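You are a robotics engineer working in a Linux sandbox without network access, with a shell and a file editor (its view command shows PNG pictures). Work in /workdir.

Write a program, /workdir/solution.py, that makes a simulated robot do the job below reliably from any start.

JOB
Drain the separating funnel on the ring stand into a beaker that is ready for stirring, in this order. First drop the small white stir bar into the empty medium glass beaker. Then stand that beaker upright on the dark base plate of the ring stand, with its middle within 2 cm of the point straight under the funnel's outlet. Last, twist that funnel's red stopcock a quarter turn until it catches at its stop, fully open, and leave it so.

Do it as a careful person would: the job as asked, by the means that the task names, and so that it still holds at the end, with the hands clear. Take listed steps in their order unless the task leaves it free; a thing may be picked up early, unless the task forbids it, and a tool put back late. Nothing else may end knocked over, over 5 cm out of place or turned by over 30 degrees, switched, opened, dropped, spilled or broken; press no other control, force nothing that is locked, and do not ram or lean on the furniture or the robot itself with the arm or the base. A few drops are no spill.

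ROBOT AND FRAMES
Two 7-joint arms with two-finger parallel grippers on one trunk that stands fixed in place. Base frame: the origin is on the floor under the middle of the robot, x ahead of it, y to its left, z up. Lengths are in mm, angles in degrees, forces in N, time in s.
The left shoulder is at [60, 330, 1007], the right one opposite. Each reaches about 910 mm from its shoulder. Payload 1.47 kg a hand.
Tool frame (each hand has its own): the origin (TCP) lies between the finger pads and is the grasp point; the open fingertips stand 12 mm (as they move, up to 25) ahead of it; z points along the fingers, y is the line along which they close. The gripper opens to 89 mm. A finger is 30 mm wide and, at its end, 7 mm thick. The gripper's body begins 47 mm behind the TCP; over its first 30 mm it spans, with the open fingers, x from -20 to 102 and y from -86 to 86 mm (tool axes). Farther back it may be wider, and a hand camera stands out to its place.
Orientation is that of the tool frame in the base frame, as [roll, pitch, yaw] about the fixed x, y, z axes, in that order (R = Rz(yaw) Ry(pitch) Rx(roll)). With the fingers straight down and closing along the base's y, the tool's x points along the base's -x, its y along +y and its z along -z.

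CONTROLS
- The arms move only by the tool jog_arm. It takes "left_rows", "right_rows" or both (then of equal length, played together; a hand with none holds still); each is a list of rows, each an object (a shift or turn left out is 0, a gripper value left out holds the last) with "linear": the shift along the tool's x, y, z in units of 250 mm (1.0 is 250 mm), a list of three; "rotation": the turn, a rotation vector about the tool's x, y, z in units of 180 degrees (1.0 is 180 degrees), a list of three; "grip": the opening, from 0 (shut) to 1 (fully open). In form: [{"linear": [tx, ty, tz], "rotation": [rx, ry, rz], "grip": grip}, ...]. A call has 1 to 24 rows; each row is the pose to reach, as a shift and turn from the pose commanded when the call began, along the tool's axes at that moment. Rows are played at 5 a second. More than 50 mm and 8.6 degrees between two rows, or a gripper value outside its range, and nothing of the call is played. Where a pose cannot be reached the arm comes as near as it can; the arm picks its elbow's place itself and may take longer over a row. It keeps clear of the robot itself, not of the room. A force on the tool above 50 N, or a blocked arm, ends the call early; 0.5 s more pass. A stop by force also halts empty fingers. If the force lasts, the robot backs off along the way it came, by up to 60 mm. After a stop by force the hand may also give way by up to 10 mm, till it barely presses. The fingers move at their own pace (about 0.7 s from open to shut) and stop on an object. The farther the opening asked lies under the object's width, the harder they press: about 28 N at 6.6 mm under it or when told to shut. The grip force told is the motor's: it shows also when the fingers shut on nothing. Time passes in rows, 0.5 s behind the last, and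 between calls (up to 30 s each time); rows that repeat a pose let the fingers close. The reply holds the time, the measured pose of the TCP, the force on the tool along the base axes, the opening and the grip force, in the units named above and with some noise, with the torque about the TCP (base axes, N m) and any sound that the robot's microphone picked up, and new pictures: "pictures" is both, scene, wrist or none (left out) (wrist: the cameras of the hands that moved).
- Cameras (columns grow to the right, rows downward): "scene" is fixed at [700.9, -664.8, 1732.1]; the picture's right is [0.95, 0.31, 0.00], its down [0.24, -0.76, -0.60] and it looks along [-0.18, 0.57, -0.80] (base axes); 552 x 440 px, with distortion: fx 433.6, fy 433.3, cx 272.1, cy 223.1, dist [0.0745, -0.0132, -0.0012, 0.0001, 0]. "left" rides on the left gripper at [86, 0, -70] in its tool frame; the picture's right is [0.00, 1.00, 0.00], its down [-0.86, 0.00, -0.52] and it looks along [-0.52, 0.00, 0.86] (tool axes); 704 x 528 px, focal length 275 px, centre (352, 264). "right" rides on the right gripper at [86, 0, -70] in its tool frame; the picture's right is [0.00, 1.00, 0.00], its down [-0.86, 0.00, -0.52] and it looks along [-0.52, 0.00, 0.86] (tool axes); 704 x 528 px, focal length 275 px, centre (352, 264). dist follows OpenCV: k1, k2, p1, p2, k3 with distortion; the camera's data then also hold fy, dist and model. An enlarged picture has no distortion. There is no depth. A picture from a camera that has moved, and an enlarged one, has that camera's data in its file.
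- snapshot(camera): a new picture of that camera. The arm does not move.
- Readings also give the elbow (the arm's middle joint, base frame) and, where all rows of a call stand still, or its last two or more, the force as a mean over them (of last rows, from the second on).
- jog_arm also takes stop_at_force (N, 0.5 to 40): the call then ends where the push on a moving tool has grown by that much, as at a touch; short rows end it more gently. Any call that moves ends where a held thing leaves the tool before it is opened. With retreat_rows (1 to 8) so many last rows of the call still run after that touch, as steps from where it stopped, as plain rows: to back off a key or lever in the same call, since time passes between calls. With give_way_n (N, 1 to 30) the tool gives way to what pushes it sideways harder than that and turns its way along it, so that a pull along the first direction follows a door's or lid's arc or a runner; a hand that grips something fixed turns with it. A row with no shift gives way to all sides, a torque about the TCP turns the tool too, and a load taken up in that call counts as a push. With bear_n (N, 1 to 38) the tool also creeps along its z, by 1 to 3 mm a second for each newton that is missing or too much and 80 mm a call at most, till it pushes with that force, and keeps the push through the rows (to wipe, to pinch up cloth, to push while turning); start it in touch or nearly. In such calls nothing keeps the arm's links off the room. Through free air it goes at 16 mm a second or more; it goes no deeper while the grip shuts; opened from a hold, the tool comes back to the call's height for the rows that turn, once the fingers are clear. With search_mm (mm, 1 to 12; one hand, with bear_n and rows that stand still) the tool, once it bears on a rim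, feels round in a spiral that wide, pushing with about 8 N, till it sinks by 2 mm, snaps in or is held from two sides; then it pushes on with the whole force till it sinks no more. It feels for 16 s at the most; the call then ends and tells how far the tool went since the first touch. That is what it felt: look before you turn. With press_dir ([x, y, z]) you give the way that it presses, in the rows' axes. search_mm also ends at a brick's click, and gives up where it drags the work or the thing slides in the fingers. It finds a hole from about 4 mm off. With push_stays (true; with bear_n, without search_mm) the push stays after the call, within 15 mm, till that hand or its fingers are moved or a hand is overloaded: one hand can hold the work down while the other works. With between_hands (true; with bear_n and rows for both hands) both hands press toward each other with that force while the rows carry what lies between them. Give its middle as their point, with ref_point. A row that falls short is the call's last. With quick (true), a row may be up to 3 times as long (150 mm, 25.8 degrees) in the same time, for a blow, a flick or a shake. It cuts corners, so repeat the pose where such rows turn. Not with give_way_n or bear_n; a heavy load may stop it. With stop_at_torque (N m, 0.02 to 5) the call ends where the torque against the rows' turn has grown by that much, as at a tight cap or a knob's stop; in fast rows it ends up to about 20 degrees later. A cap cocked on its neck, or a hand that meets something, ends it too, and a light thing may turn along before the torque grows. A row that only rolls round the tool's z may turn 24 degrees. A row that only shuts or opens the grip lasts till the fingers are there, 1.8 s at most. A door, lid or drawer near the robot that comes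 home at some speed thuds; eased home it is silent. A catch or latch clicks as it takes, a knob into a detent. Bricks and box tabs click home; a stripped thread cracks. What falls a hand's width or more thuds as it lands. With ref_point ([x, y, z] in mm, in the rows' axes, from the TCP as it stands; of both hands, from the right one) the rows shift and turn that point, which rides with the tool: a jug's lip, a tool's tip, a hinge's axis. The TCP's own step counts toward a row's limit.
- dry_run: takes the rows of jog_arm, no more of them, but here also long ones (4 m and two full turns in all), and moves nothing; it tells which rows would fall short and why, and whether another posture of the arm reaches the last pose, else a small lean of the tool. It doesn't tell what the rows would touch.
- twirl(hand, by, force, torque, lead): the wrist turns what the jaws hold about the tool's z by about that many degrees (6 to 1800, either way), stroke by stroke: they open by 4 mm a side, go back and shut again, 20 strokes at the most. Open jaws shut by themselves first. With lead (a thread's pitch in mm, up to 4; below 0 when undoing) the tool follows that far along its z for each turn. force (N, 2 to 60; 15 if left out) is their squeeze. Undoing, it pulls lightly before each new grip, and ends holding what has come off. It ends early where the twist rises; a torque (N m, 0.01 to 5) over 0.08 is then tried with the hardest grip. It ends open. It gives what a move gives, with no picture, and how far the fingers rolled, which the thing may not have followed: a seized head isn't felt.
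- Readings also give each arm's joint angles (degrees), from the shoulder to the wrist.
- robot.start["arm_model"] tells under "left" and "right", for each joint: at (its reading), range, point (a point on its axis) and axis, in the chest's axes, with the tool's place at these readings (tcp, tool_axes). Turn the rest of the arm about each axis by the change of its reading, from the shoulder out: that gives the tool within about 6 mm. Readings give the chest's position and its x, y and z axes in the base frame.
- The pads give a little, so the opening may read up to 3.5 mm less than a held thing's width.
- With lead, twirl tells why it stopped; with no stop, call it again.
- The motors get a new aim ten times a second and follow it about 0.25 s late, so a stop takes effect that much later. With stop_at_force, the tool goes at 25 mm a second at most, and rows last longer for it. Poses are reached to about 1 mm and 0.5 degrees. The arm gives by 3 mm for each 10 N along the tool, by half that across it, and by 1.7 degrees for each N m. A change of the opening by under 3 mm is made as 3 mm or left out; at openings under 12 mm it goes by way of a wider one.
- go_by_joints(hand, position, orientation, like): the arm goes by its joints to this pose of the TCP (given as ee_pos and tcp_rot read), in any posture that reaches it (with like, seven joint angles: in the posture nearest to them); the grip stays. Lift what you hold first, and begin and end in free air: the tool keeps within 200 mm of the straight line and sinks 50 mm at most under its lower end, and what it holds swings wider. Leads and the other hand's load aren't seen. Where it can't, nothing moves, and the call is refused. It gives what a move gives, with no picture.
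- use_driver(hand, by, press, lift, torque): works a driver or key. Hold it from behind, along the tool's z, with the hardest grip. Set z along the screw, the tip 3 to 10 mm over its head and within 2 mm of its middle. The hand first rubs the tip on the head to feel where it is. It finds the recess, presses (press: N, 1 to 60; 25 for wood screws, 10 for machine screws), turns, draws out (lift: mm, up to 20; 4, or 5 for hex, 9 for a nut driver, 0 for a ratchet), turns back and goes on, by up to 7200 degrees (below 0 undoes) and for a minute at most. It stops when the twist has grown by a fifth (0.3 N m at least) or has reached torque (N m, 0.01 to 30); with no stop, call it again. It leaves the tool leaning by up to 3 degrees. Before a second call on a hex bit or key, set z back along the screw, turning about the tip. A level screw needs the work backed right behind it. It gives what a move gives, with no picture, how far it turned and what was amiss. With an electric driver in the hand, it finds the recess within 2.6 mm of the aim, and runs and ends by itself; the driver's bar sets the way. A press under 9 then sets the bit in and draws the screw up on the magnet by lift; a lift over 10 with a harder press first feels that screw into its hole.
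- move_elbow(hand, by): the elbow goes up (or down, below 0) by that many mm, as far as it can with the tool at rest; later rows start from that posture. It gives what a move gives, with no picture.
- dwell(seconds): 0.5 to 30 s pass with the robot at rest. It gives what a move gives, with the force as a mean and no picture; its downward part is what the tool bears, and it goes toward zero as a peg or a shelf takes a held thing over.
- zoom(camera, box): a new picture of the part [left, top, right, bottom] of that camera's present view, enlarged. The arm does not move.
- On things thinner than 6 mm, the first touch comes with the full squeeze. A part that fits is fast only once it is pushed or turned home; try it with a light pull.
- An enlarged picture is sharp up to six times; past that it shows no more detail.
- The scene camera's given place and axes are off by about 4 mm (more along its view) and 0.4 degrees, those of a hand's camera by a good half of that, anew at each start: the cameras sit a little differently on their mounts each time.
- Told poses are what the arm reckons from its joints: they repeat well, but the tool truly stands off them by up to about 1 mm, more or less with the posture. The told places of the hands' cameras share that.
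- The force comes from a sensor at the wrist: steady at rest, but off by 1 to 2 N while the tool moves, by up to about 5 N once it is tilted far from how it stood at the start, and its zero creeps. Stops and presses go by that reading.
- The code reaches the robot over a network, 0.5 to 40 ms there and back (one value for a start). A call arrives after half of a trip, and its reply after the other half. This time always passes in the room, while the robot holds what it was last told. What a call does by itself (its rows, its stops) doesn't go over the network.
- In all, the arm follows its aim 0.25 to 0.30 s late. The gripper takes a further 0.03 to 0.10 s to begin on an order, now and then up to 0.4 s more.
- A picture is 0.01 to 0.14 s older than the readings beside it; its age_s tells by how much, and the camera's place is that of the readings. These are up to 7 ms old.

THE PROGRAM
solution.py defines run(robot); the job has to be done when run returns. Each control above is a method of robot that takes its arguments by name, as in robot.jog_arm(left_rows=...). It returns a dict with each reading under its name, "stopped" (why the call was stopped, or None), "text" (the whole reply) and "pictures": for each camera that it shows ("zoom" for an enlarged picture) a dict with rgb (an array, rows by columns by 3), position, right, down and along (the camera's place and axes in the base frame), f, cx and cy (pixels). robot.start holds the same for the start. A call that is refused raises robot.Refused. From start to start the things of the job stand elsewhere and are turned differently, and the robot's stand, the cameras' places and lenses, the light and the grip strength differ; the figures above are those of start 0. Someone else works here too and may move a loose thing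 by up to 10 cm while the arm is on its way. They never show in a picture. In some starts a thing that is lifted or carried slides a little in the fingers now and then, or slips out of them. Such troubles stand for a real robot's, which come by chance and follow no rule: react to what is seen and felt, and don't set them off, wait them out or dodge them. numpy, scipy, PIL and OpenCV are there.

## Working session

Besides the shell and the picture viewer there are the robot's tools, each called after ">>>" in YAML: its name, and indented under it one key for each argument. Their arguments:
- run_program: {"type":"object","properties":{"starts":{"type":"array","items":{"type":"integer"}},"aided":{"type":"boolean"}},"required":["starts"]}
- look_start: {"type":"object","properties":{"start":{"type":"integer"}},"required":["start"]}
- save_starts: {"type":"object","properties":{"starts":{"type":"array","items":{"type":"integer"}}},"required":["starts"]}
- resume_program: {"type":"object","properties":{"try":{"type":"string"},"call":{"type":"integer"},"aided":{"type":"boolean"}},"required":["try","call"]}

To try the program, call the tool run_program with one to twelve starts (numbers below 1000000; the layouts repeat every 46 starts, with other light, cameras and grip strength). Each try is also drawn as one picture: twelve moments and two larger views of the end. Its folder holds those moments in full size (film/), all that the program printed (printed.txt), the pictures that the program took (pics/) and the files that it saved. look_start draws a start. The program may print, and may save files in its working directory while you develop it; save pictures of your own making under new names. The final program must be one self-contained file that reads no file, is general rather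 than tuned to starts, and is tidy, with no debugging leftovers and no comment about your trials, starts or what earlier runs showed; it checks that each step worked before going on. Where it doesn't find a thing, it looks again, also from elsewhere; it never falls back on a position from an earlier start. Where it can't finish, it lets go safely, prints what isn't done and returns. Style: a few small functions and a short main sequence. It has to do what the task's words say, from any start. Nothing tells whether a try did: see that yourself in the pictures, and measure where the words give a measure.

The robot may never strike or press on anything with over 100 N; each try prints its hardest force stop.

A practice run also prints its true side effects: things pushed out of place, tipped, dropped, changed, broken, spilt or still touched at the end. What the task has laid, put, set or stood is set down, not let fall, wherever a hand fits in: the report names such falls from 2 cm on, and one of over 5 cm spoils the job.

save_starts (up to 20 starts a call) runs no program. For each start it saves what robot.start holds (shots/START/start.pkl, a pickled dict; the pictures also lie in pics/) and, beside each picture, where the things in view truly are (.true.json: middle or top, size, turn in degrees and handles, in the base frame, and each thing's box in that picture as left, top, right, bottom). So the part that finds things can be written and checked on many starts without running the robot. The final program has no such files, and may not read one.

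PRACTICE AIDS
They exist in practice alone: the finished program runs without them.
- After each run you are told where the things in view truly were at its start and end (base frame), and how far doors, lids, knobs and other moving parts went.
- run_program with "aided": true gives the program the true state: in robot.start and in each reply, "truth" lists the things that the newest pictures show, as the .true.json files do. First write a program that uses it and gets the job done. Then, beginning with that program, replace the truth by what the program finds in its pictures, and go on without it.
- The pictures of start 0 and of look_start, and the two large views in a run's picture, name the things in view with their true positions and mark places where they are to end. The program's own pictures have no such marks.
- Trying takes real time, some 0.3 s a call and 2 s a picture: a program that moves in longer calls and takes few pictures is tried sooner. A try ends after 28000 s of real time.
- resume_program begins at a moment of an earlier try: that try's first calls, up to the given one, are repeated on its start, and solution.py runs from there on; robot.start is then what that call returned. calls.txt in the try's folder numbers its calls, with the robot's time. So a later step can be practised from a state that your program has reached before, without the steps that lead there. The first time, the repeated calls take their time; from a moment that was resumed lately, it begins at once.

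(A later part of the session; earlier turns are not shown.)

View /tmp/m.png

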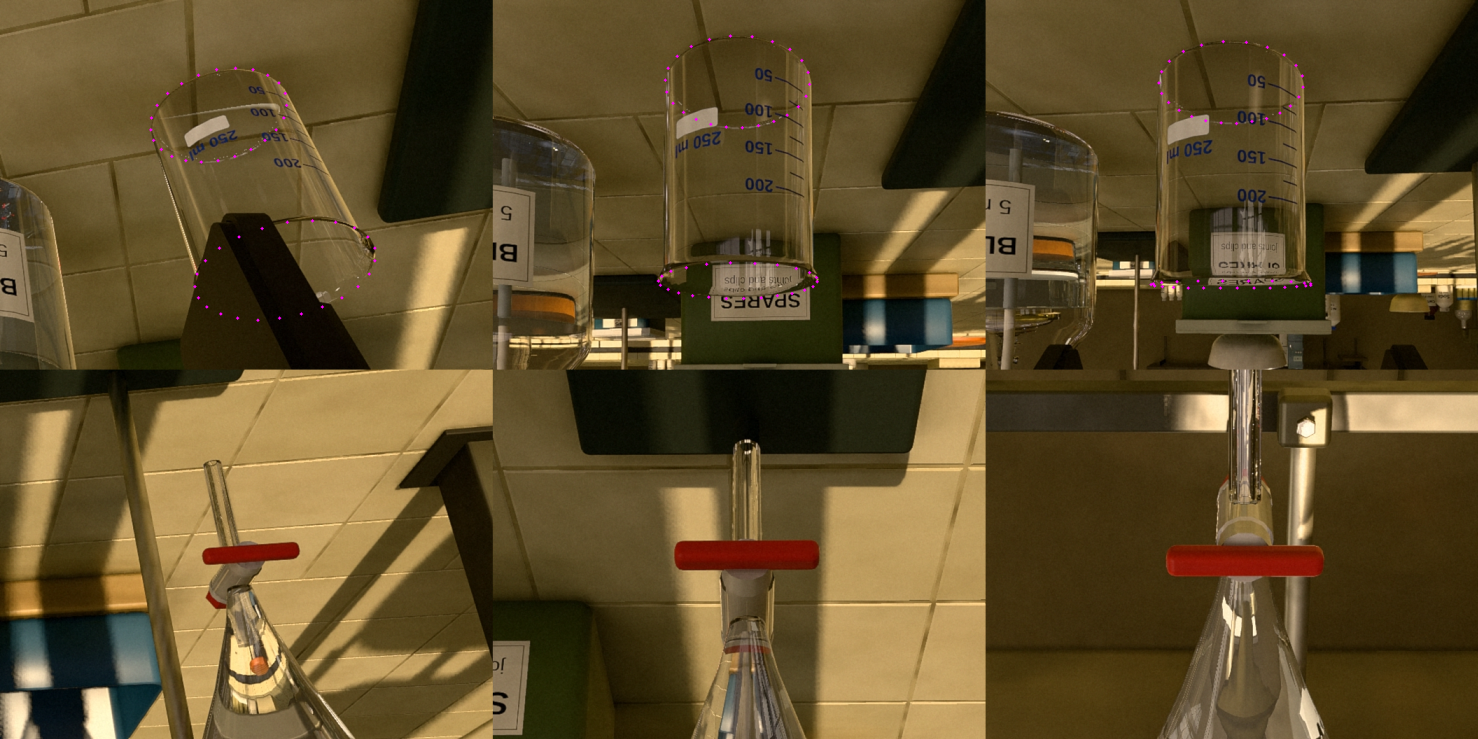

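```bash
cd /workdir && ls && cat mk.sh && cat src/a_head.py
```

```text
__pycache__
body.py
data.py
dev.py
kin.py
lg.sh
lib0.py
mk.sh
mont.py
pics
plan_check.py
runs
shots
solution.py
src
src_v1
start0
tab.py
#!/bin/sh
cd /workdir
if [ "$1" = final ]; then cat src/a_head.py src/b_see.py src/c_job.py > solution.py; else cat src/a_head.py src/b_see.py src/c_job.py src/z_dev.py $1 > solution.py; fi
python3 -m py_compile solution.py && wc -l solution.py
"""Drain a separating funnel into a beaker with a stir bar in it.

The right hand brings the beaker within the left hand's reach, the left hand lowers the stir
bar into it, and the right hand stands it under the funnel and opens the stopcock.
Lengths are in mm and angles in degrees. `stand` is the point of the counter under the funnel's
outlet; the places of the beaker and the bar are the points of the surface under their middles.
"""
import cv2
import numpy as np
from scipy.linalg import null_space
from scipy.spatial.transform import Rotation

AHEAD, LEFT, UP = np.eye(3)
COUNTER = 900.                          # height of the worktop
BEAKER_RADIUS, BEAKER_HEIGHT = 33.3, 93.
BAR_LENGTH, BAR_RADIUS = 30., 4.2
HANDLE_LENGTH = 34.
FULL_OPENING = 89.
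CAMERA = np.array([86., 0., -70.])      # a hand's camera in its tool frame
HOVER = 45.                             # from where the left hand looks at the bar to its grasp
CARRY = 26.                             # lift that clears the base plate and passes under the outlet

# The work place, measured from `stand`. Boxes are low corner, high corner and rounding.
HANDLE = np.array([-20., 0., 184.])     # middle of the stopcock's handle
LANE = -108.                            # x of the free strip along the counter's front
HUB = np.array([LANE, 140., 0.])        # spot in that strip where the left hand has room to turn
STEPS = np.array([
    [-200, -900, 0, -150, 900, 6, 0],   # raised edge of the counter
    [-80, -70, 0, 140, 70, 12, 0],      # base plate
], float)
CLOTH = np.array([-113, 208, 0, 135, 455, 2, 0], float)
UPRIGHTS = np.array([
    [0, 0, 134, 0, 0, 184, 5],          # stem
    [-10, 0, 184, 10, 0, 225, 22],      # stopcock and cone
    [0, 0, 275, 0, 0, 345, 47],         # bulb
    [0, 0, 265, 115, 0, 265, 15],       # ring
    [115, 0, 0, 115, 0, 500, 8],        # rod
    [90, -300, 0, 90, -300, 130, 52],   # dispenser bottle
    [90, -300, 130, 90, -300, 280, 28],  # its head
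    [-10, -300, 200, 90, -300, 200, 20],  # its spout
], float)

# Balls (centre in the tool frame, radius) that cover a gripper's body, camera and wrist.
HAND_BALLS = np.array([
    [0, 26, -72, 28], [0, -26, -72, 28], [0, 14, -115, 36], [0, -14, -115, 36], [-36, 0, -107, 30],
    [88, 0, -72, 20], [55, 0, -100, 12], [0, 0, -160, 41], [0, 0, -205, 45], [0, 0, -250, 46],
], float)


class GiveUp(Exception):
    """A step cannot be finished."""


# ---------------------------------------------------------------- geometry

def heading(yaw):
    return np.cos(np.radians(yaw)) * AHEAD + np.sin(np.radians(yaw)) * LEFT


def bearing(vector):
    return np.degrees(np.arctan2(vector[1], vector[0]))


def span(a, b):
    """Distance seen from above."""
    return np.linalg.norm((a - b)[..., :2], axis=-1)


def at_height(point, height):
    return np.array([point[0], point[1], COUNTER + height])


def tool_axes(yaw, tilt, roll=0.):
    """Fingers `tilt` from straight down toward `yaw`; camera behind (roll 0) or ahead (roll 180)."""
    return Rotation.from_euler("ZYZ", [yaw, 180 - tilt, roll], degrees=True).as_matrix()


def angle_between(axes, other):
    return np.degrees(np.arccos(np.clip((np.sum(axes * other) - 1) / 2, -1, 1)))


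def finger_reach(opening):
    """How far the fingertips stand ahead of the TCP."""
    return np.interp(opening, [22, 45, 71, 89], [25.2, 23.8, 18.8, 13.5])


def hand_balls(opening):
    """Balls that cover the whole hand at this opening; the fingers' corners have no radius."""
    tip, half = finger_reach(opening), opening / 2
    corners = [[x, side * y, tip - back, 0] for side in (1, -1) for x in (-15, 0, 15)
               for y, back in ((half, 0), (half + 7, 0), (half + 9, 12), (half + 13, 35))]
    knuckles = [[0, side * (half / 2 + 42), tip - 75, 20] for side in (1, -1)]
    return np.vstack([corners, knuckles, HAND_BALLS])


def placed(boxes, origin):
    return np.reshape(boxes, (-1, 7)) + np.r_[origin, origin, 0]


def clearance(positions, axes, balls, boxes):
    """Least gap between each of the hand's balls and the boxes, over all the positions."""
    centres = (np.reshape(positions, (-1, 1, 3)) + balls[:, :3] @ axes.T)[:, :, None]
    outside = np.maximum(boxes[:, :3] - centres, centres - boxes[:, 3:6])
    gaps = np.linalg.norm(np.maximum(outside, 0), axis=3) - boxes[:, 6]
    return gaps.min(axis=(0, 2)) - balls[:, 3]


def ground(stand, points):
    """The spots of the counter, its edge or the base plate that lie under these points."""
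    offset = (points - stand)[..., None, :2]
    over = np.all((offset > STEPS[:, :2]) & (offset < STEPS[:, 3:5]), axis=-1)
    return points * [1, 1, 0] + np.multiply.outer(COUNTER + over @ STEPS[:, 5], UP)


def grid(first, second, step):
    """Offsets `step` apart that fill the rectangle with these two half sides."""
    sides = []
    for half in (first, second):
        length = np.linalg.norm(half)
        count = round(length / step)
        sides.append(np.outer(np.arange(-count, count + 1), half * step / length))
    return sides[0][:, None] + sides[1][None]


# ---------------------------------------------------------------- the arms

class Hand:
    """One arm with its gripper and camera."""

    STRETCH = 638.      # shoulder to wrist, a little short of straight

    def __init__(self, robot, side):
        self.robot, self.side, self.reply = robot, side, robot.start
        self.shoulder = np.add(robot.start["chest position"], robot.start["arm_model"][side]["point"][0])
        self.mount = np.zeros(6)    # shift and turn (radians) of the camera from its told place, in its own axes

    def read(self, name):
        return self.reply[f"{self.side}_{name}"]

    @property
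    def position(self):
        return np.array(self.read("ee_pos"))

    @property
    def axes(self):
        return Rotation.from_euler("xyz", self.read("tcp_rot"), degrees=True).as_matrix()

    @property
    def opening(self):
        return self.read("gripper_width")

    @property
    def holding(self):
        return self.opening > 3 and self.read("finger_force") > 8

    def reaches(self, position, axes):
        to_flange = position - 247 * axes[:, 2] - self.shoulder
        along = to_flange @ axes[:, 2]
        across = np.linalg.norm(to_flange - along * axes[:, 2])
        return np.hypot(along, across - 76) <= self.STRETCH

    def play(self, rows, **options):
        """Play rows; tell whether they ran to their end."""
        self.reply = self.robot.jog_arm(**{f"{self.side}_rows": rows}, **options)
        return not self.reply["stopped"]

    def move(self, position, axes=None, step=40., opening=None, **options):
        """Go straight to a pose, `step` mm a row at most; tell whether nothing stopped it."""
        axes = self.axes if axes is None else axes
        grip = {} if opening is None else {"grip": opening / FULL_OPENING}
        for _ in range(4):
            shift = self.axes.T @ (position - self.position)
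            turn = Rotation.from_matrix(self.axes.T @ axes).as_rotvec(degrees=True)
            count = int(max(np.linalg.norm(shift) / step, np.linalg.norm(turn) / 8)) + 2
            parts = np.minimum((np.arange(count)[:24] + .5) / (count - 1), 1)
            rows = [{"linear": (part * shift / 250).tolist(), "rotation": (part * turn / 180).tolist(), **grip}
                    for part in parts]
            free = self.play(rows, **options)
            if count <= 24 or not free:
                return free
        return False

    def touch(self, shift, step=1.4):
        """Creep along `shift` until something is touched."""
        self.move(self.position + shift, step=step, stop_at_force=3)

    def roll(self, angles, torque):
        """Turn about the fingers through these angles; tell whether the torque ended it."""
        rows = [{"rotation": [0, 0, float(angle) / 180]} for angle in angles]
        return not self.play(rows, stop_at_torque=torque) and "torque" in self.reply["stopped"]

    def grip(self, opening):
        self.play([{"grip": opening / FULL_OPENING}])
        return self.opening

    def settle(self):
        self.reply = self.robot.dwell(seconds=.5)

    def corrected(self, view):
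        """The picture with its camera's data set right for how the camera sits on its mount."""
        frame = np.array([view["right"], view["down"], view["along"]])
        right, down, along = Rotation.from_rotvec(self.mount[3:] @ frame).apply(frame)
        return dict(view, position=view["position"] + self.mount[:3] @ frame, right=right, down=down, along=along)

    def look(self):
        self.settle()
        return self.corrected(self.robot.snapshot(camera=self.side)["pictures"][self.side])

    def zoom(self, view, point, radius):
        """Enlarge the part of `view` that shows `radius` mm round a point."""
        height, width = view["rgb"].shape[:2]
        distance = max((point - view["position"]) @ view["along"], 1)
        half = np.array([width / height, 1]) * np.clip(view["f"] * radius / distance, height / 12, height / 2)
        middle = np.clip(project(view, point), half, (width, height) - half)
        box = np.r_[middle - half, middle + half].round().astype(int).tolist()
        return self.corrected(self.robot.zoom(camera=self.side, box=box)["pictures"]["zoom"])


def withdraw(hand, stand):
    """Pull a hand straight back off the counter."""
    x, y, z = hand.position
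    if x > stand[0] - 220:
        hand.move(np.array([stand[0] - 230, y, max(z, COUNTER + 80)]))


def park(hand, stand):
    """Take a hand out of the other one's way."""
    withdraw(hand, stand)
    if hand.side == "left":
        hand.move(stand + [-230, 300, 220], tool_axes(0, 10, 180))
    else:
        hand.move(stand + [-230, -350, 220], tool_axes(-20, 40))
```

```bash
cd /workdir && cat src/b_see.py
```

```text
# ---------------------------------------------------------------- pictures

def project(view, points):
    """Pixels (column, row) of points in the base frame."""
    offset = points - view["position"]
    depth = np.maximum(offset @ view["along"], 1)
    return np.stack([view["cx"] + view["f"] * (offset @ view["right"]) / depth,
                     view["cy"] + view["f"] * (offset @ view["down"]) / depth], axis=-1)


def sample(image, pixels):
    """Values of an image at a 2-D array of pixels; zero outside it."""
    return cv2.remap(image, (pixels - .5).astype(np.float32), None, cv2.INTER_LINEAR)


def places_round(stand, middle, reach, step):
    """A grid of places, within `reach` (in x, in y) of the middle."""
    return ground(stand, middle + grid(reach[0] * AHEAD, reach[1] * LEFT, step))


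def best_places(places, scores, apart):
    """The best few places that lie this far apart."""
    for _ in range(4):
        best = places.reshape(-1, 3)[scores.argmax()]
        yield best
        scores = np.where(span(places, best) < apart, -1, scores)


# ---------------------------------------------------------------- finding the stopcock

def red_patches(rgb):
    """Area, middle and outline of each patch of pure red, the largest first."""
    red, green, blue = cv2.GaussianBlur(rgb, None, .7).astype(float).transpose(2, 0, 1)
    mask = (red - green > .33 * red + 8) & (green - blue < .35 * (red - green))
    outlines = cv2.findContours(mask.astype(np.uint8), cv2.RETR_EXTERNAL, cv2.CHAIN_APPROX_NONE)[0]
    return sorted(outlines, key=cv2.contourArea, reverse=True)


def spot_handle(hand, near, view=None):
    """Enlarged view of the red handle, where it appears, and how far it is turned; None if it isn't there."""
    view = hand.zoom(view or hand.look(), near, 40)
    step, half = .25, 40
    patches = red_patches(sample(view["rgb"], project(view, near + grid(half * UP, half * LEFT, step))))
    if not patches:
        return None
    middle, sides, angle = cv2.minAreaRect(patches[0])
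    if not (.75 < max(sides) * step / HANDLE_LENGTH < 1.3 and 2.2 < max(sides) / (min(sides) + 1) < 9):
        return None
    turned = (angle + 90 * (sides[1] > sides[0]) + 45) % 180 - 45
    return view, near + (np.array(middle) * step - half) @ [LEFT, UP], turned


def triangulate(hand, sightings):
    """The point seen in these views. Also learns how the hand's camera sits on its mount."""
    spreads = np.r_[1e4, 1e4, 1, 1.5, 1.5, 2.5, [np.radians(.17)] * 3]
    rows, values = list(np.diag(1 / spreads)), list(np.r_[0, 0, COUNTER + HANDLE[2], -hand.mount] / spreads)
    for view, point, _ in sightings:
        frame, ray = np.array([view["right"], view["down"], view["along"]]), point - view["position"]
        for normal in null_space(ray[None]).T / .6:
            rows.append(np.r_[normal, -frame @ normal, -frame @ np.cross(ray, normal)])
            values.append(normal @ point)
    solution = np.linalg.lstsq(np.array(rows), np.array(values), rcond=None)[0]
    hand.mount = hand.mount + solution[3:]
    return solution[:3]


def measure_handle(right, near):
    """Middle of the handle, from three views that end in front of it; None if one of them misses it."""
    sightings = []
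    for height, tilt, roll in ((160, 35, 0), (0, 90, 0), (0, 90, 90)):
        right.move(near + [-110, 0, height], tool_axes(0, tilt, roll), opening=FULL_OPENING)
        sightings.append(spot_handle(right, near))
        if sightings[-1] is None:
            return None
    return triangulate(right, sightings)


def find_stand(right):
    """Search for a red handle at the stopcock's height, and measure the stand's place from it."""
    for x, y in ((400, -150), (380, 0), (420, -320), (330, -100)):
        right.move(np.array([x, y, COUNTER + 360]), tool_axes(-10, 35), opening=FULL_OPENING)
        view = right.look()
        guesses = []
        for patch in red_patches(view["rgb"])[:20]:
            column, row = (patch.mean(axis=(0, 1)) + .5 - [view["cx"], view["cy"]]) / view["f"]
            ray = view["along"] + column * view["right"] + row * view["down"]
            if ray[2] < 0:
                guesses.append(view["position"] + ray * (COUNTER + HANDLE[2] - view["position"][2]) / ray[2])
        for guess in guesses:
            if guess[0] > x + 120 and right.reaches(guess, tool_axes(0, 90)) and spot_handle(right, guess, view):
                handle = measure_handle(right, guess)
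                if handle is not None:
                    return at_height(handle - HANDLE, 0)
                break
    raise GiveUp("the funnel's stopcock was not found")


# ---------------------------------------------------------------- finding the beaker

def edge_field(view, blur):
    """Direction of the edge at each pixel, as a vector at twice its angle, of length 0 to 1."""
    image = cv2.GaussianBlur(np.log(view["rgb"].astype(np.float32) + 15), None, .7 * blur)
    dx, dy = cv2.Sobel(image, -1, 1, 0), cv2.Sobel(image, -1, 0, 1)
    tensor = np.dstack([part.sum(axis=2) for part in (dx * dx - dy * dy, 2 * dx * dy, dx * dx + dy * dy)])
    tensor = cv2.GaussianBlur(tensor, None, blur)
    return tensor[..., :2] / (tensor[..., 2:] + 1.5 * np.median(tensor[..., 2]) + 1e-6)


def outline_fit(view, field, curves):
    """How well the edges in a picture run along each of these curves, from -1 to 1."""
    pixels = project(view, curves)
    way = np.diff(pixels, axis=1)
    angle = 2 * np.arctan2(way[..., 0], -way[..., 1])
    edges = sample(field, (pixels[:, 1:] + pixels[:, :-1]) / 2)
    return (edges[..., 0] * np.cos(angle) + edges[..., 1] * np.sin(angle)).mean(axis=1)


def beaker_fit(view, places):
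    """How well a picture shows the rim, the bottom and the two sides of a beaker at each place."""
    feet = places.reshape(-1, 1, 3)
    field = edge_field(view, max(.6 * view["f"] / np.linalg.norm(feet.mean(axis=0) - view["position"]), 1))
    circle = np.array([heading(angle) for angle in range(0, 361, 6)])
    rim = outline_fit(view, field, feet + (BEAKER_RADIUS + 2.3) * circle + BEAKER_HEIGHT * UP)
    bottom = outline_fit(view, field, feet + BEAKER_RADIUS * circle + UP)
    distance = np.maximum(span(view["position"], feet), BEAKER_RADIUS)[..., None]
    toward, cosine = (view["position"] - feet) * [1, 1, 0] / distance, BEAKER_RADIUS / distance
    axis = feet + BEAKER_RADIUS * cosine * toward + np.outer(np.linspace(5, BEAKER_HEIGHT - 5, 15), UP)
    aside = BEAKER_RADIUS * np.sqrt(1 - cosine ** 2) * np.cross(UP, toward)
    sides = (outline_fit(view, field, axis + aside) + outline_fit(view, field, axis - aside)) / 2
    return np.cbrt(np.prod(np.maximum([rim, bottom, sides], .02), axis=0)).reshape(places.shape[:2])


def spot_beaker(hand, stand, near, reach=(130, 130)):
    """The beaker's place, if the hand's camera sees it near there."""
    view = hand.look()
    places = places_round(stand, near, reach, 2.5)
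    for guess in best_places(places, beaker_fit(view, places), 40):
        closer = places_round(stand, guess, (16, 16), 1)
        scores = beaker_fit(hand.zoom(view, guess + BEAKER_HEIGHT / 2 * UP, 85), closer)
        if scores.max() > .42:
            return closer.reshape(-1, 3)[scores.argmax()]
    return None


def find_beaker(right, stand):
    """Search the counter for the beaker."""
    withdraw(right, stand)
    for y in (-260, -120, -400, 20, -190, -520):
        right.move(stand + [-170, y, 220], tool_axes(-15, 10), opening=FULL_OPENING)
        beaker = spot_beaker(right, stand, stand + [10, y, 0], (145, 240))
        if beaker is not None:
            return beaker
    raise GiveUp("the beaker was not found")


def see_beaker(right, stand, near):
    beaker = spot_beaker(right, stand, near)
    return find_beaker(right, stand) if beaker is None else beaker


# ---------------------------------------------------------------- finding the stir bar

def capsule_parts(yaw, step):
    """Filters that sum a vector field inward through each end and each side of the bar's outline."""
    offsets = grid(19 * AHEAD, 19 * LEFT, step)
    along, across = offsets @ heading(yaw), offsets @ heading(yaw + 90)
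    straight = BAR_LENGTH / 2 - BAR_RADIUS
    inward = np.multiply.outer(np.clip(along, -straight, straight), heading(yaw)) - offsets
    radius = np.linalg.norm(inward, axis=2) + 1e-6
    outline, ends = np.exp(-((radius - BAR_RADIUS) / .8) ** 2), abs(along) > straight + 2
    for part in (ends & (along > 0), ends & (along < 0), ~ends & (across > 0), ~ends & (across < 0)):
        yield np.moveaxis(inward, 2, 0)[:2] / radius * outline * part / np.sum(outline * part)


def bar_fit(view, places):
    """How well a picture shows a capsule, brighter and paler than its ground, at each place; and its yaw."""
    step = span(places[0, 0], places[1, 0])
    top_view = sample(view["rgb"], project(view, places + BAR_RADIUS * UP))
    red, green, blue = np.log(top_view.astype(np.float32) + 15).transpose(2, 0, 1)
    rising = 0
    for feature, noise in ((blue, .05), (blue - (red + green) / 2, .022)):
        slope = np.array(np.gradient(cv2.GaussianBlur(feature, None, .7 / step), step))
        rising = rising + slope / np.hypot(np.hypot(*slope), noise) / 2
    yaws, scores = np.arange(0, 180, 10 * step), []
    for yaw in yaws:
        fits = [cv2.filter2D(rising[0], -1, x) + cv2.filter2D(rising[1], -1, y) for x, y in capsule_parts(yaw, step)]
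        scores.append((np.min(fits, axis=0) + np.mean(fits, axis=0)) / 2)
    return np.max(scores, axis=0), yaws[np.argmax(scores, axis=0)]


def spot_bar(left, stand, beaker, near, reach=(130, 130)):
    """The bar's place and yaw, if the left camera sees it near there."""
    view = left.look()
    places = places_round(stand, near, reach, 1)
    hidden = project(view, places)[..., 1] > 340        # behind the gripper
    if span(view["position"], beaker) > BEAKER_RADIUS:  # from aside, the beaker's white label looks like a bar
        hidden |= span(places, beaker + 25 * heading(bearing(beaker - view["position"]))) < 65
    for guess in best_places(places, np.where(hidden, -1, bar_fit(view, places)[0]), 20):
        closer = places_round(stand, guess, (26, 26), .4)
        scores, yaws = bar_fit(left.zoom(view, guess, 45), closer)
        if scores.max() > .55:
            return closer.reshape(-1, 3)[scores.argmax()], yaws.flat[scores.argmax()]
    return None


def look_into(left, stand, beaker, reach):
    """Look for the bar with the camera straight over the beaker."""
    axes = tool_axes(bearing(beaker - left.shoulder), 20, 180)
    left.move(beaker + 270 * UP - axes @ CAMERA, axes)
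    return spot_bar(left, stand, beaker, beaker, reach)


def find_bar(left, stand, beaker):
    """Search the counter for the bar, and at last the beaker and its surroundings."""
    for y, tilt in ((170, 28), (-40, 28), (170, 50), (380, 35), (-230, 35)):
        left.move(stand + [-170, y, 230], tool_axes(-10, tilt, 180), opening=22)
        found = spot_bar(left, stand, beaker, stand + [40, y, 0], (240, 300))
        if found:
            return found
    if beaker[0] < stand[0] + LANE + 40:
        found = look_into(left, stand, beaker, (130, 130))
        withdraw(left, stand)
        if found:
            return found
    raise GiveUp("the stir bar was not found")
```

```bash
cd /workdir && cat src/c_job.py src/z_dev.py
```

```text
# ---------------------------------------------------------------- handling the beaker

def standoff(axes):
    """Shift from the beaker's grasp to where the hand waits and looks."""
    return -95 * heading(bearing(axes[:, 2])) + 100 * UP


def beaker_grasp(right, stand, beaker):
    """Pose that takes the beaker by its sides, the hand low enough to pass under the funnel."""
    boxes, balls = placed(UPRIGHTS, stand), hand_balls(FULL_OPENING)
    options = []
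    for turn in range(-45, 0, 5):
        axes = tool_axes(bearing(beaker - right.shoulder) + turn, 55)
        position = beaker + 66 * UP - 9 * axes[:, 2]
        room = clearance([position, position + CARRY * UP, position + standoff(axes)], axes, balls, boxes).min()
        if room > 3 and right.reaches(position, axes):
            options.append((abs(turn + 20) + 3 * max(20 - room, 0), position, axes))
    if not options:
        raise GiveUp("the beaker cannot be reached")
    return min(options, key=lambda option: option[0])[1:]


def let_go_of_beaker(right):
    """Lower the beaker until it stands, if it is held; then open and back off."""
    if right.holding:
        right.touch(-(CARRY + 7) * UP)
    right.grip(FULL_OPENING)
    right.move(right.position + standoff(right.axes), step=20)


def take_beaker(right, stand, beaker):
    """Close in on the beaker, looking twice on the way, and grip it; return where it stood."""
    for _ in range(8):
        for part in (1, .6):
            position, axes = beaker_grasp(right, stand, beaker)
            right.move(position + part * standoff(axes), axes, opening=FULL_OPENING)
            expected, beaker = beaker, see_beaker(right, stand, beaker)
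            if span(beaker, expected) > 12 * part or angle_between(axes, right.axes) > 5:
                break
        else:
            if right.move(position, axes, step=5, stop_at_force=5) and 60 < right.grip(0) < 76:
                return expected
            right.grip(FULL_OPENING)
            let_go_of_beaker(right)
    raise GiveUp("the beaker could not be gripped")


def carry_beaker(right, stand, beaker, goal):
    """Take the beaker, carry it low by way of the lane and set it down; return where it then stands."""
    beaker = take_beaker(right, stand, beaker)
    hold = right.axes.T @ (beaker - right.position)
    lane = stand[0] + LANE
    way = [goal] if span(beaker, goal) < 40 else [(lane, beaker[1]), (lane, goal[1]), goal]
    held = right.move(right.position + at_height(beaker, CARRY) - beaker, step=15)
    for point in way:
        foot = at_height(point, CARRY)
        axes = tool_axes(bearing(foot - right.shoulder) - 20, 55)
        held = held and right.holding and right.move(foot - axes @ hold, axes, step=15)
    beaker = ground(stand, right.position + right.axes @ hold)
    let_go_of_beaker(right)
    return see_beaker(right, stand, beaker)


def stand_beaker(right, stand, beaker, goal, tolerance):
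    """Stand the beaker at the goal, anew until it is seen there."""
    for _ in range(8):
        beaker = carry_beaker(right, stand, beaker, goal)
        if span(beaker, goal) <= tolerance:
            return beaker
    raise GiveUp("the beaker could not be set down where it belongs")


# ---------------------------------------------------------------- handling the stir bar

def drop_pose(left, stand, beaker):
    """Least tilt, and the tool axes, with which the left hand gets over the beaker."""
    for tilt in range(0, 46, 3):
        axes = tool_axes(bearing(beaker - left.shoulder), tilt, 180)
        over = beaker + (BEAKER_HEIGHT + 20) * UP - 25 * axes[:, 2]
        way = [over, (over + at_height((stand[0] + LANE, beaker[1] + 130), 140)) / 2]
        if left.reaches(over, axes) and clearance(way, axes, HAND_BALLS, placed(UPRIGHTS, stand)).min() > 20:
            return tilt, axes
    return 90, None


def meeting_place(left, stand, beaker, bar):
    """Where the beaker should wait for the bar: where it is, or in the lane right of the base plate."""
    def cost(place):
        crowded = max(130 - span(place, bar), 0) + 2 * max(place[1] - stand[1] + 120, 0)
        return max(drop_pose(left, stand, place)[0], 15) + crowded + 9 * (place is not beaker)
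    return min([beaker] + [stand + [LANE, y, 0] for y in (-130, -160, -190, -220, -250)], key=cost)


def way_to_hub(stand, position):
    """Corners of the level way from a position back to the lane, and along it to the hub."""
    return [np.array([stand[0] + LANE, y, position[2]]) for y in (position[1], stand[1] + HUB[1])]


def go_to_hub(left, stand):
    """Go to the hub and turn the camera ahead; tell whether nothing stopped it."""
    corners = way_to_hub(stand, left.position)
    return (all(left.move(corner, step=25) for corner in corners)
            and left.move(corners[-1], tool_axes(-10, 10, 180)))


def bar_pinches(left, bar, bar_yaw):
    """Ways to pinch the bar: cost, position, axes, opening, and whether it will be held by its flanks."""
    outward = bearing(bar - left.shoulder)
    for skew in range(0, 360, 10):
        turn = (bar_yaw + skew - outward + 180) % 360 - 180
        across = abs(np.sin(np.radians(skew)))
        opening = 2 * BAR_RADIUS + (BAR_LENGTH - 2 * BAR_RADIUS) * across + 12
        for tilt in (0, 8, 15, 22, 30, 37, 44, 50) if abs(turn) <= 110 else ():
            axes = tool_axes(outward + turn, tilt, 180)
            toe = np.array([-np.interp(tilt, [0, 15, 40], [0, 6, 13]), 0, finger_reach(opening)])
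            height = bar[2] + 1 - COUNTER - (axes @ [-15, 0, toe[2]])[2]
            for aside in (0, -4, 4, -8, 8) if tilt == 0 else (0,):
                position = at_height(bar + aside * heading(outward + turn) - axes @ toe, height)
                square = skew % 180 == 0 and tilt <= 22
                cost = (40 * (not square) + 1.5 * min(skew % 90, -skew % 90) + 8 * across + .5 * tilt + abs(aside)
                        + abs(turn) / 20 + angle_between(axes, left.axes) / 15)
                if left.reaches(position, axes) and left.reaches(position - HOVER * axes[:, 2], axes):
                    yield cost, position, axes, opening, square


def bar_grasp(left, stand, beaker, bar, bar_yaw, margin):
    """The best pinch whose whole way from the hub is free, with the fingers `margin` mm from any step."""
    steps = placed(STEPS, stand)
    boxes = np.vstack([steps[steps[:, 5] > bar[2] + 1], placed(UPRIGHTS, stand), placed([0, 0, 0, 0, 0, 70, 38], beaker)])
    options = []
    for cost, position, axes, opening, square in bar_pinches(left, bar, bar_yaw):
        balls, hover = hand_balls(opening), position - HOVER * axes[:, 2]
        corners = [position, hover, *way_to_hub(stand, hover)]
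        gaps = clearance(np.linspace(corners[:-1], corners[1:], 6), axes, balls, boxes)
        fingers, body = gaps[balls[:, 3] == 0].min(), gaps[balls[:, 3] > 0].min()
        on_cloth = clearance(position, axes, balls, placed(CLOTH, stand)).min() < 3
        if fingers > 0 and body > 3:
            cost += 20 * max(margin - fingers, 0) + 4 * max(18 - body, 0) + 12 * on_cloth
            options.append((cost, position, axes, opening, square))
    if not options:
        raise GiveUp("the stir bar cannot be reached")
    return min(options, key=lambda option: option[0])[1:]


def take_bar(left, stand, beaker, found, margin):
    """Pinch the bar and bring it to the hub; tell whether it is held there by its flanks."""
    for looks in range(5):
        position, axes, opening, square = bar_grasp(left, stand, beaker, *found, margin)
        hover = position - HOVER * axes[:, 2]
        if looks and span(hover, left.position) < 20 and angle_between(axes, left.axes) < 25:
            break
        go_to_hub(left, stand)
        for corner in way_to_hub(stand, hover)[::-1] + [hover]:
            left.move(corner, axes, opening=opening)
        found = spot_bar(left, stand, beaker, found[0])
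        if not found:
            return False
    else:
        return False
    left.move(hover, axes, opening=opening)
    left.move(position + 12 * UP, axes, step=15, stop_at_force=5)
    left.touch(-16 * UP)
    if left.position[2] < position[2] + 2:      # else a finger has come down on something
        left.move(left.position + UP)
        left.grip(0)
    left.move(hover, step=8)
    return left.holding and go_to_hub(left, stand) and left.holding and square and left.opening < 12


def let_go_of_bar(left):
    """Lay the bar down under the hand."""
    left.touch((COUNTER + 15 - left.position[2]) * UP, step=2.5)
    left.grip(left.opening + 14)
    left.move(left.position + HOVER * UP, step=10)


def drop_bar(left, stand, beaker):
    """Bring the bar from the hub down into the beaker and let it go; tell whether it is then seen inside."""
    tilt, axes = drop_pose(left, stand, beaker)
    tip, sideways, lane = 25 * axes[:, 2], tool_axes(-60, 10, 180), stand[0] + LANE
    way = [(at_height(stand + HUB, 55), sideways), (at_height((lane, beaker[1] + 170), 55), sideways),
           (at_height((lane, beaker[1] + 130), 140), sideways), (beaker + (BEAKER_HEIGHT + 20) * UP - tip, axes)]
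    if not all(left.holding and left.move(*pose, step=20) for pose in way):
        return False
    expected, beaker = beaker, spot_beaker(left, stand, beaker)
    if beaker is None or span(beaker, expected) > 20:
        all(left.holding and left.move(*pose, step=20) for pose in way[::-1])
        return False
    depth = np.interp(tilt, [12, 30], [44, 24])
    mouth = beaker + BEAKER_HEIGHT * UP - depth / 2 * np.tan(np.radians(tilt)) * heading(bearing(axes[:, 0]))
    left.move(mouth - 15 * axes[:, 2] - tip)
    left.touch((15 + depth) * axes[:, 2], step=4)
    left.grip(17)
    left.move(mouth - 25 * axes[:, 2] - tip, step=15)
    found = look_into(left, stand, beaker, (45, 45))
    return bool(found) and span(found[0], beaker) < BEAKER_RADIUS


def put_bar_in(left, right, stand):
    """Get the bar into the beaker; return where the beaker stands.

    A bar that could only be pinched askew is laid down at the hub and taken again from there.
    """
    for attempt in range(12):
        beaker = find_beaker(right, stand)
        park(right, stand)
        found = find_bar(left, stand, beaker)
        if span(found[0], beaker) < BEAKER_RADIUS:
            park(left, stand)
            return beaker
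        place = meeting_place(left, stand, beaker, found[0])
        if left.position[1] < stand[1] + HUB[1]:
            park(left, stand)
        if place is not beaker:
            beaker = stand_beaker(right, stand, beaker, place, 12)
            park(right, stand)
        done = take_bar(left, stand, beaker, found, 4 + attempt % 3 * 2) and drop_bar(left, stand, beaker)
        if left.holding:
            let_go_of_bar(left)
        park(left, stand)
        if done:
            return beaker
    raise GiveUp("the stir bar could not be put into the beaker")


# ---------------------------------------------------------------- the stopcock

def put_beaker_under(right, stand, beaker):
    """Stand the beaker under the outlet; return the middle of the handle, with the hand in front of it."""
    for _ in range(4):
        beaker = stand_beaker(right, stand, beaker, ground(stand, stand), 8)
        handle = measure_handle(right, stand + HANDLE)
        beaker = spot_beaker(right, stand, beaker)
        if handle is not None and beaker is not None and span(beaker, handle - HANDLE) < 12:
            return handle
        park(right, stand)
        stand = find_stand(right) if handle is None else at_height(handle - HANDLE, 0)
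        park(right, stand)
        beaker = find_beaker(right, stand)
    raise GiveUp("the beaker does not stay under the outlet")


def twist_handle(right, handle, turned):
    """Grip the handle as it stands and turn it on, the last part slowly; tell whether it met its stop."""
    axes = tool_axes(0, 90, 90 + turned)
    right.move(handle - 45 * AHEAD, axes, opening=22)
    right.settle()
    met = False
    if right.move(handle - 22.5 * AHEAD, axes, step=3, stop_at_force=4) and 3 < right.grip(0) < 14:
        if turned < 76:
            right.roll(np.arange(4, 81 - turned, 4), torque=.5)
        met = right.roll(np.arange(1, 25), torque=.25)
    right.grip(22)
    right.move(right.position - 90 * AHEAD, step=10)
    return met


def open_stopcock(right, handle):
    """Turn the handle until its stop was felt and it is seen to stand upright."""
    met = False
    for attempt in range(6):
        sighting = spot_handle(right, handle)
        if sighting is None:
            right.move(handle - (120 + 10 * attempt) * AHEAD)
        elif met and sighting[2] > 86:
            return
        else:
            met = twist_handle(right, handle, np.clip(sighting[2], 0, 90))
    raise GiveUp("the stopcock could not be turned to its stop")


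# ---------------------------------------------------------------- the job

def get_ready(left):
    """Bring the left hand to its side, camera ahead, with the wrist in the middle of its range."""
    orientation = Rotation.from_matrix(tool_axes(0, 10, 180)).as_euler("xyz", degrees=True)
    left.reply = left.robot.go_by_joints(hand=left.side, position=[420., 330., COUNTER + 300],
                                         orientation=orientation.tolist(), like=[0., -15., 0., 95., 0., 100., 0.])


def run(robot):
    left, right = Hand(robot, "left"), Hand(robot, "right")
    to_do = ["the stir bar is not in the beaker", "the beaker is not under the outlet", "the stopcock is not open"]
    try:
        get_ready(left)
        stand = find_stand(right)
        park(right, stand)
        beaker = put_bar_in(left, right, stand)
        to_do.pop(0)
        handle = put_beaker_under(right, stand, beaker)
        to_do.pop(0)
        open_stopcock(right, handle)
    except (GiveUp, robot.Refused) as reason:
        for hand, let_go in ((left, let_go_of_bar), (right, let_go_of_beaker)):
            if hand.holding:
                let_go(hand)
        print(f"Not done ({reason}): {'; '.join(to_do)}.")


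# ---- development hooks
import pickle, functools, time as _time
_SEEN, _TRUTH, _TAG, _ERR = [], {}, ['start'], []
_log = open('log.txt', 'w', buffering=1)
def _say(*a): print(*a, file=_log)
def _r(v): return None if v is None else np.round(v, 1).tolist()
class _Robot:
    def __init__(s, robot): s.r = robot; s.start = robot.start; s.Refused = robot.Refused; s.n = 0; s.t = 0; s.note(robot.start)
    def note(s, reply):
        for t in reply.get('truth') or []: _TRUTH[t['name']] = t
    def __getattr__(s, name):
        def call(**kw):
            reply = getattr(s.r, name)(**kw); s.n += 1; s.note(reply); s.t = reply.get('time') or s.t
            if name in ('snapshot', 'zoom'):
                s.last = reply
            elif name != 'dwell':
                side = 'left' if 'left_rows' in kw or kw.get('hand') == 'left' else 'right'
                g = lambda k: reply[f'{side}_{k}']
                stop = (reply['stopped'] or '').replace('the force on the tool changed by as much as was asked', 'TOUCH').split('; the commanded')[0]
                extra = [l for l in reply['text'].split('\n') if 'sound' in l or 'hear' in l or 'short' in l]
                _say(f"  #{s.n} t={s.t:.1f} {side[0]} p={g('ee_pos')} q={[round(a) for a in g('joint angles')]} F={g('ft_force')} w={g('gripper_width')}/{g('finger_force')}", stop, extra or '')
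            return reply
        return call
_corrected = Hand.corrected
def corrected(self, view):
    v = _corrected(self, view)
    _SEEN.append(dict(tag=_TAG[-1], truth=self.robot.last.get('truth'), **{k: x for k, x in v.items() if k != 'rgb'}))
    pickle.dump(_SEEN, open('seen.pkl', 'wb'))
    return v
Hand.corrected = corrected
def _wrap(name, report):
    f = globals()[name]
    def g(*a, **k):
        _TAG.append(name)
        try: out = f(*a, **k)
        finally: _TAG.pop()
        try: report(out, *a, **k)
        except KeyError: _say(name, 'no truth')
        return out
    globals()[name] = g
def _true(n): return np.array(_TRUTH[n]['centre']) if n in _TRUTH else np.zeros(3)
def _handle(): return np.array(_TRUTH['ring stand stopcock']['handles'][0]) if 'ring stand stopcock' in _TRUTH else np.zeros(3)
_SC = []
_wrap('beaker_fit', lambda o, v, p: _SC.append(round(float(o.max()), 2)))
_wrap('bar_fit', lambda o, v, p: _SC.append(round(float(o[0].max()), 2)))
def _scores():
    s = list(_SC); _SC.clear(); return s
_wrap('spot_beaker', lambda o, h, *a: _say('BEAKER', h.side, _r(o), 'err', _r(None if o is None else (o - _true('medium glass beaker'))[:2]), _scores(), 'true', _r(_true('medium glass beaker')), _TRUTH.get('medium glass beaker', {}).get('tilt')))
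_wrap('spot_bar', lambda o, *a: _say('BAR', o and (_r(o[0]), float(o[1])), 'err', o and (_r((o[0] - _true('magnetic stir bar'))[:2]), round((o[1] - _TRUTH.get('magnetic stir bar', {}).get('yaw', 0) + 90) % 180 - 90)), _scores(), 'true', _r(_true('magnetic stir bar'))))
_wrap('spot_handle', lambda o, *a: _say('HANDLE', o and (_r(o[1] - _handle()), round(o[2], 1))))
_wrap('triangulate', lambda o, h, s: _say('TRI', _r(o), 'err', _r(o - _handle()), 'mount', _r(h.mount[:3]), np.degrees(h.mount[3:]).round(2)))
_wrap('bar_grasp', lambda o, l, st, bk, bar, yaw, m: _say('PLAN', _r((bar - st).round()), yaw, 'yaw', round(bearing(o[1][:, 0])), 'tilt', round(np.degrees(np.arccos(min(1, -o[1][2, 2])))), 'open', round(o[2]), o[3]))
_wrap('meeting_place', lambda o, l, st, bk, bar: _say('MEET', _r((o - st).round()), drop_pose(l, st, o)[0], o is bk))
for _n in ('take_bar', 'drop_bar', 'twist_handle'): _wrap(_n, lambda o, *a, _n=_n: _say(_n.upper(), o))
_run = run
def run(robot): _run(_Robot(robot))
```

```bash
cd /workdir && cat data.py mont.py lg.sh tab.py; cat /tmp/t_fb.py /tmp/t_bar.py; ls runs* tries* 2>/dev/null | head -40
```

```text
import pickle,glob,os,cv2,numpy as np,json
def frames(run):
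    """(meta with truth, png path) for each picture the program took"""
    seen=pickle.load(open(f'{run}/seen.pkl','rb'))
    files=sorted((f for f in glob.glob(f'{run}/pics/*.png') if not os.path.basename(f).startswith('000_')),key=lambda f:int(os.path.basename(f).split('_')[0]))
    out=[];T={}
    k=0
    for m in seen:
        for t in m['truth'] or []: T[t['name']]=t
        if k>=len(files): break
        m=dict(m,T=dict(T),file=files[k]); k+=1
        if 'position' in m: out.append(m)
    return out
def view(m):
    v={k:(np.array(x) if isinstance(x,list) and k!='truth' else x) for k,x in m.items()}
    v['rgb']=cv2.imread(m['file'])[:,:,::-1].copy(); return v
def runs(lo=10): return [r for r in sorted(glob.glob('/workdir/runs/*')) if os.path.exists(r+'/seen.pkl') and int(os.path.basename(r)[:3])>=lo]
import sys,cv2,numpy as np
def mont(files,out,cols=3,scale=1.0):
    ims=[cv2.imread(f) if isinstance(f,str) else f for f in files]
    h=max(i.shape[0] for i in ims); w=max(i.shape[1] for i in ims)
    o=[]
    for f,i in zip(files,ims):
        c=np.zeros((h,w,3),np.uint8); c[:i.shape[0],:i.shape[1]]=i
        if isinstance(f,str): cv2.putText(c,'/'.join(f.split('/')[-3::2]),(3,14),0,0.5,(0,255,255),1)
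        o.append(c)
    while len(o)%cols: o.append(np.zeros((h,w,3),np.uint8))
    m=np.vstack([np.hstack(o[k:k+cols]) for k in range(0,len(o),cols)])
    if scale!=1: m=cv2.resize(m,None,fx=scale,fy=scale,interpolation=cv2.INTER_AREA)
    cv2.imwrite(out,m)
if __name__=='__main__':
    mont(sys.argv[4:],sys.argv[1],int(sys.argv[2]),float(sys.argv[3]))
#!/bin/sh
# events of a run without the plain moves
grep -vE "^  #.* w=[0-9.]+/[0-9.]+ *$" /workdir/runs/$1/log.txt | grep -v "^HANDLE" | sed -E 's/q=\[[^]]*\] //; s/F=\[[^]]*\] //; s/stopped in row [0-9]+ \((left|right) hand\): //; s/\.0\b//g' | cut -c1-${2:-150}
import json,pickle,glob,numpy as np
def truth(s):
    T={}
    for c in ['scene','left','right']:
        try:
            for t in json.load(open(f'shots/{s}/pics/000_{c}.true.json'))['things']: T.setdefault(t['name'],t)
        except FileNotFoundError: pass
    return T
if __name__=='__main__':
  names=set()
  for s in range(60):
    T=truth(s); names|=set(T)
    d=pickle.load(open(f'shots/{s}/start.pkl','rb'))
    g=lambda n,k:T.get(n,{}).get(k)
    I=lambda v:None if v is None else [int(x) for x in v]
    print(s,'bar',I(g('magnetic stir bar','centre')),g('magnetic stir bar','yaw'),'bk',I(g('medium glass beaker','centre')),g('medium glass beaker','yaw'),'base',I(g('ring stand base','top')),g('ring stand base','yaw'),'hd',I(g('ring stand stopcock','handles')[0]),g('ring stand stopcock','axis'),'cam',I(d['pictures']['scene']['position']),I(d['chest position']))
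  print(names)
  for n in names: print(n,{str((truth(s).get(n,{}).get('size'),truth(s).get(n,{}).get('shut_open'))) for s in range(60)})
import sys; sys.path.insert(0,'/workdir')
from data import *
from mont import mont
exec(open('/workdir/src/a_head.py').read()); exec(open('/workdir/src/b_see.py').read())
out=[]
for r in runs(11):
  for m in frames(r):
    if m['tag']=='spot_bar' and 'zoom' in m['file']:
        v=view(m); T=v['T']; stand=at_height(T['ring stand stopcock']['pivot'],0)
        d=v['along']+v['right']*(352-v['cx'])/v['f']+v['down']*(264-v['cy'])/v['f']; c=v['position']+d*(900-v['position'][2])/d[2]
        pl=places_round(stand,c,(26,26),.4); s,y=bar_fit(v,pl); p=pl.reshape(-1,3)[s.argmax()]
        ok=span(p,np.array(T['magnetic stir bar']['centre']))<8
        if s.max()>.5 and (not ok or s.max()<.7):
            im=v['rgb'][:,:,::-1].copy(); u=project(v,p+4*UP).astype(int); cv2.circle(im,tuple(map(int,u)),90,(0,255,0) if ok else (0,0,255),3); cv2.putText(im,f'{s.max():.2f}',(10,50),0,1.6,(0,255,255),3)
            out.append((ok,im))
out.sort(key=lambda o:o[0]); mont([o[1] for o in out][:20],'/tmp/m.png',5,.42); print(len(out))
import sys,time; sys.path.insert(0,'/workdir')
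from data import *
from tab import truth
exec(open('/workdir/src/a_head.py').read()); exec(open('/workdir/src/b_see.py').read())
P=dict(nb=.03,nc=.015,bb=.7,br=4.1,be=2,bl=10.8,w=.5)
for a in sys.argv[1:]: exec(a)
rows=[]
def test(v,T,kind,name):
    b=T['magnetic stir bar']; stand=at_height(T['ring stand stopcock']['pivot'],0); c=ground(stand,np.array(b['centre'])); z=kind[-1]=='Z'
    if kind in('surveyW','startW'): feet=grid(stand+[30,150,0],np.array([200.,0,0]),np.array([0,350.,0]),1)
    else: feet=grid(c,np.array([36 if z else 130.,0,0]),np.array([0,36 if z else 130.,0]),.4 if z else 1)
    feet=ground(stand,feet)+(3.5*UP if kind[:2]=='in' else 0); t0=time.time()
    t,y=bar_fit(v,feet)
    if not z: t[project(v,feet)[...,1]>340]=0
    d=np.linalg.norm((feet-c)[...,:2],axis=2); i=np.unravel_index(np.where(d<12,t,-1).argmax(),t.shape); j=np.unravel_index(np.where(d>25,t,-1).argmax(),t.shape)
    rows.append((kind,t[i],t[j],*(feet[i]-c)[:2],(y[i]-b['yaw']+90)%180-90,time.time()-t0,name,(feet[j]-stand).round()))
for r in runs():
  for m in frames(r):
    if m['tag'] in('bar_spot','bar_survey','bar_in'): test(view(m),m['T'],m['tag'][4:]+('Z' if 'zoom' in m['file'] else 'W'),m['file'][14:])
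for s in range(60):
    v=pickle.load(open(f'/workdir/shots/{s}/start.pkl','rb'))['pictures']['left']; v={k:np.array(x) for k,x in v.items()}; T=truth(s)
    u=project(v,np.array(T['magnetic stir bar']['centre']))
    if 20<u[0]<684 and 20<u[1]<290: test(v,T,'startW',s)
for k in sorted({r[0] for r in rows}):
    R=[r for r in rows if r[0]==k]; A=np.array([r[1:7] for r in R])
    print(k,len(R),'true min/med',A[:,0].min().round(2),np.median(A[:,0]).round(2),'false med/max',np.median(A[:,1]).round(2),A[:,1].max().round(2),'margin min',(A[:,0]-A[:,1]).min().round(2),'err max',abs(A[:,2:5]).max(0).round(1),'t',A[:,5].mean().round(2), *R[int((A[:,0]-A[:,1]).argmin())][-2:])
runs:
002_start1
005_start0
006_start0
007_start5
008_start5
009_start5
010_start11
010_start36
010_start40
010_start8
011_start16
011_start3
011_start31
011_start44
```

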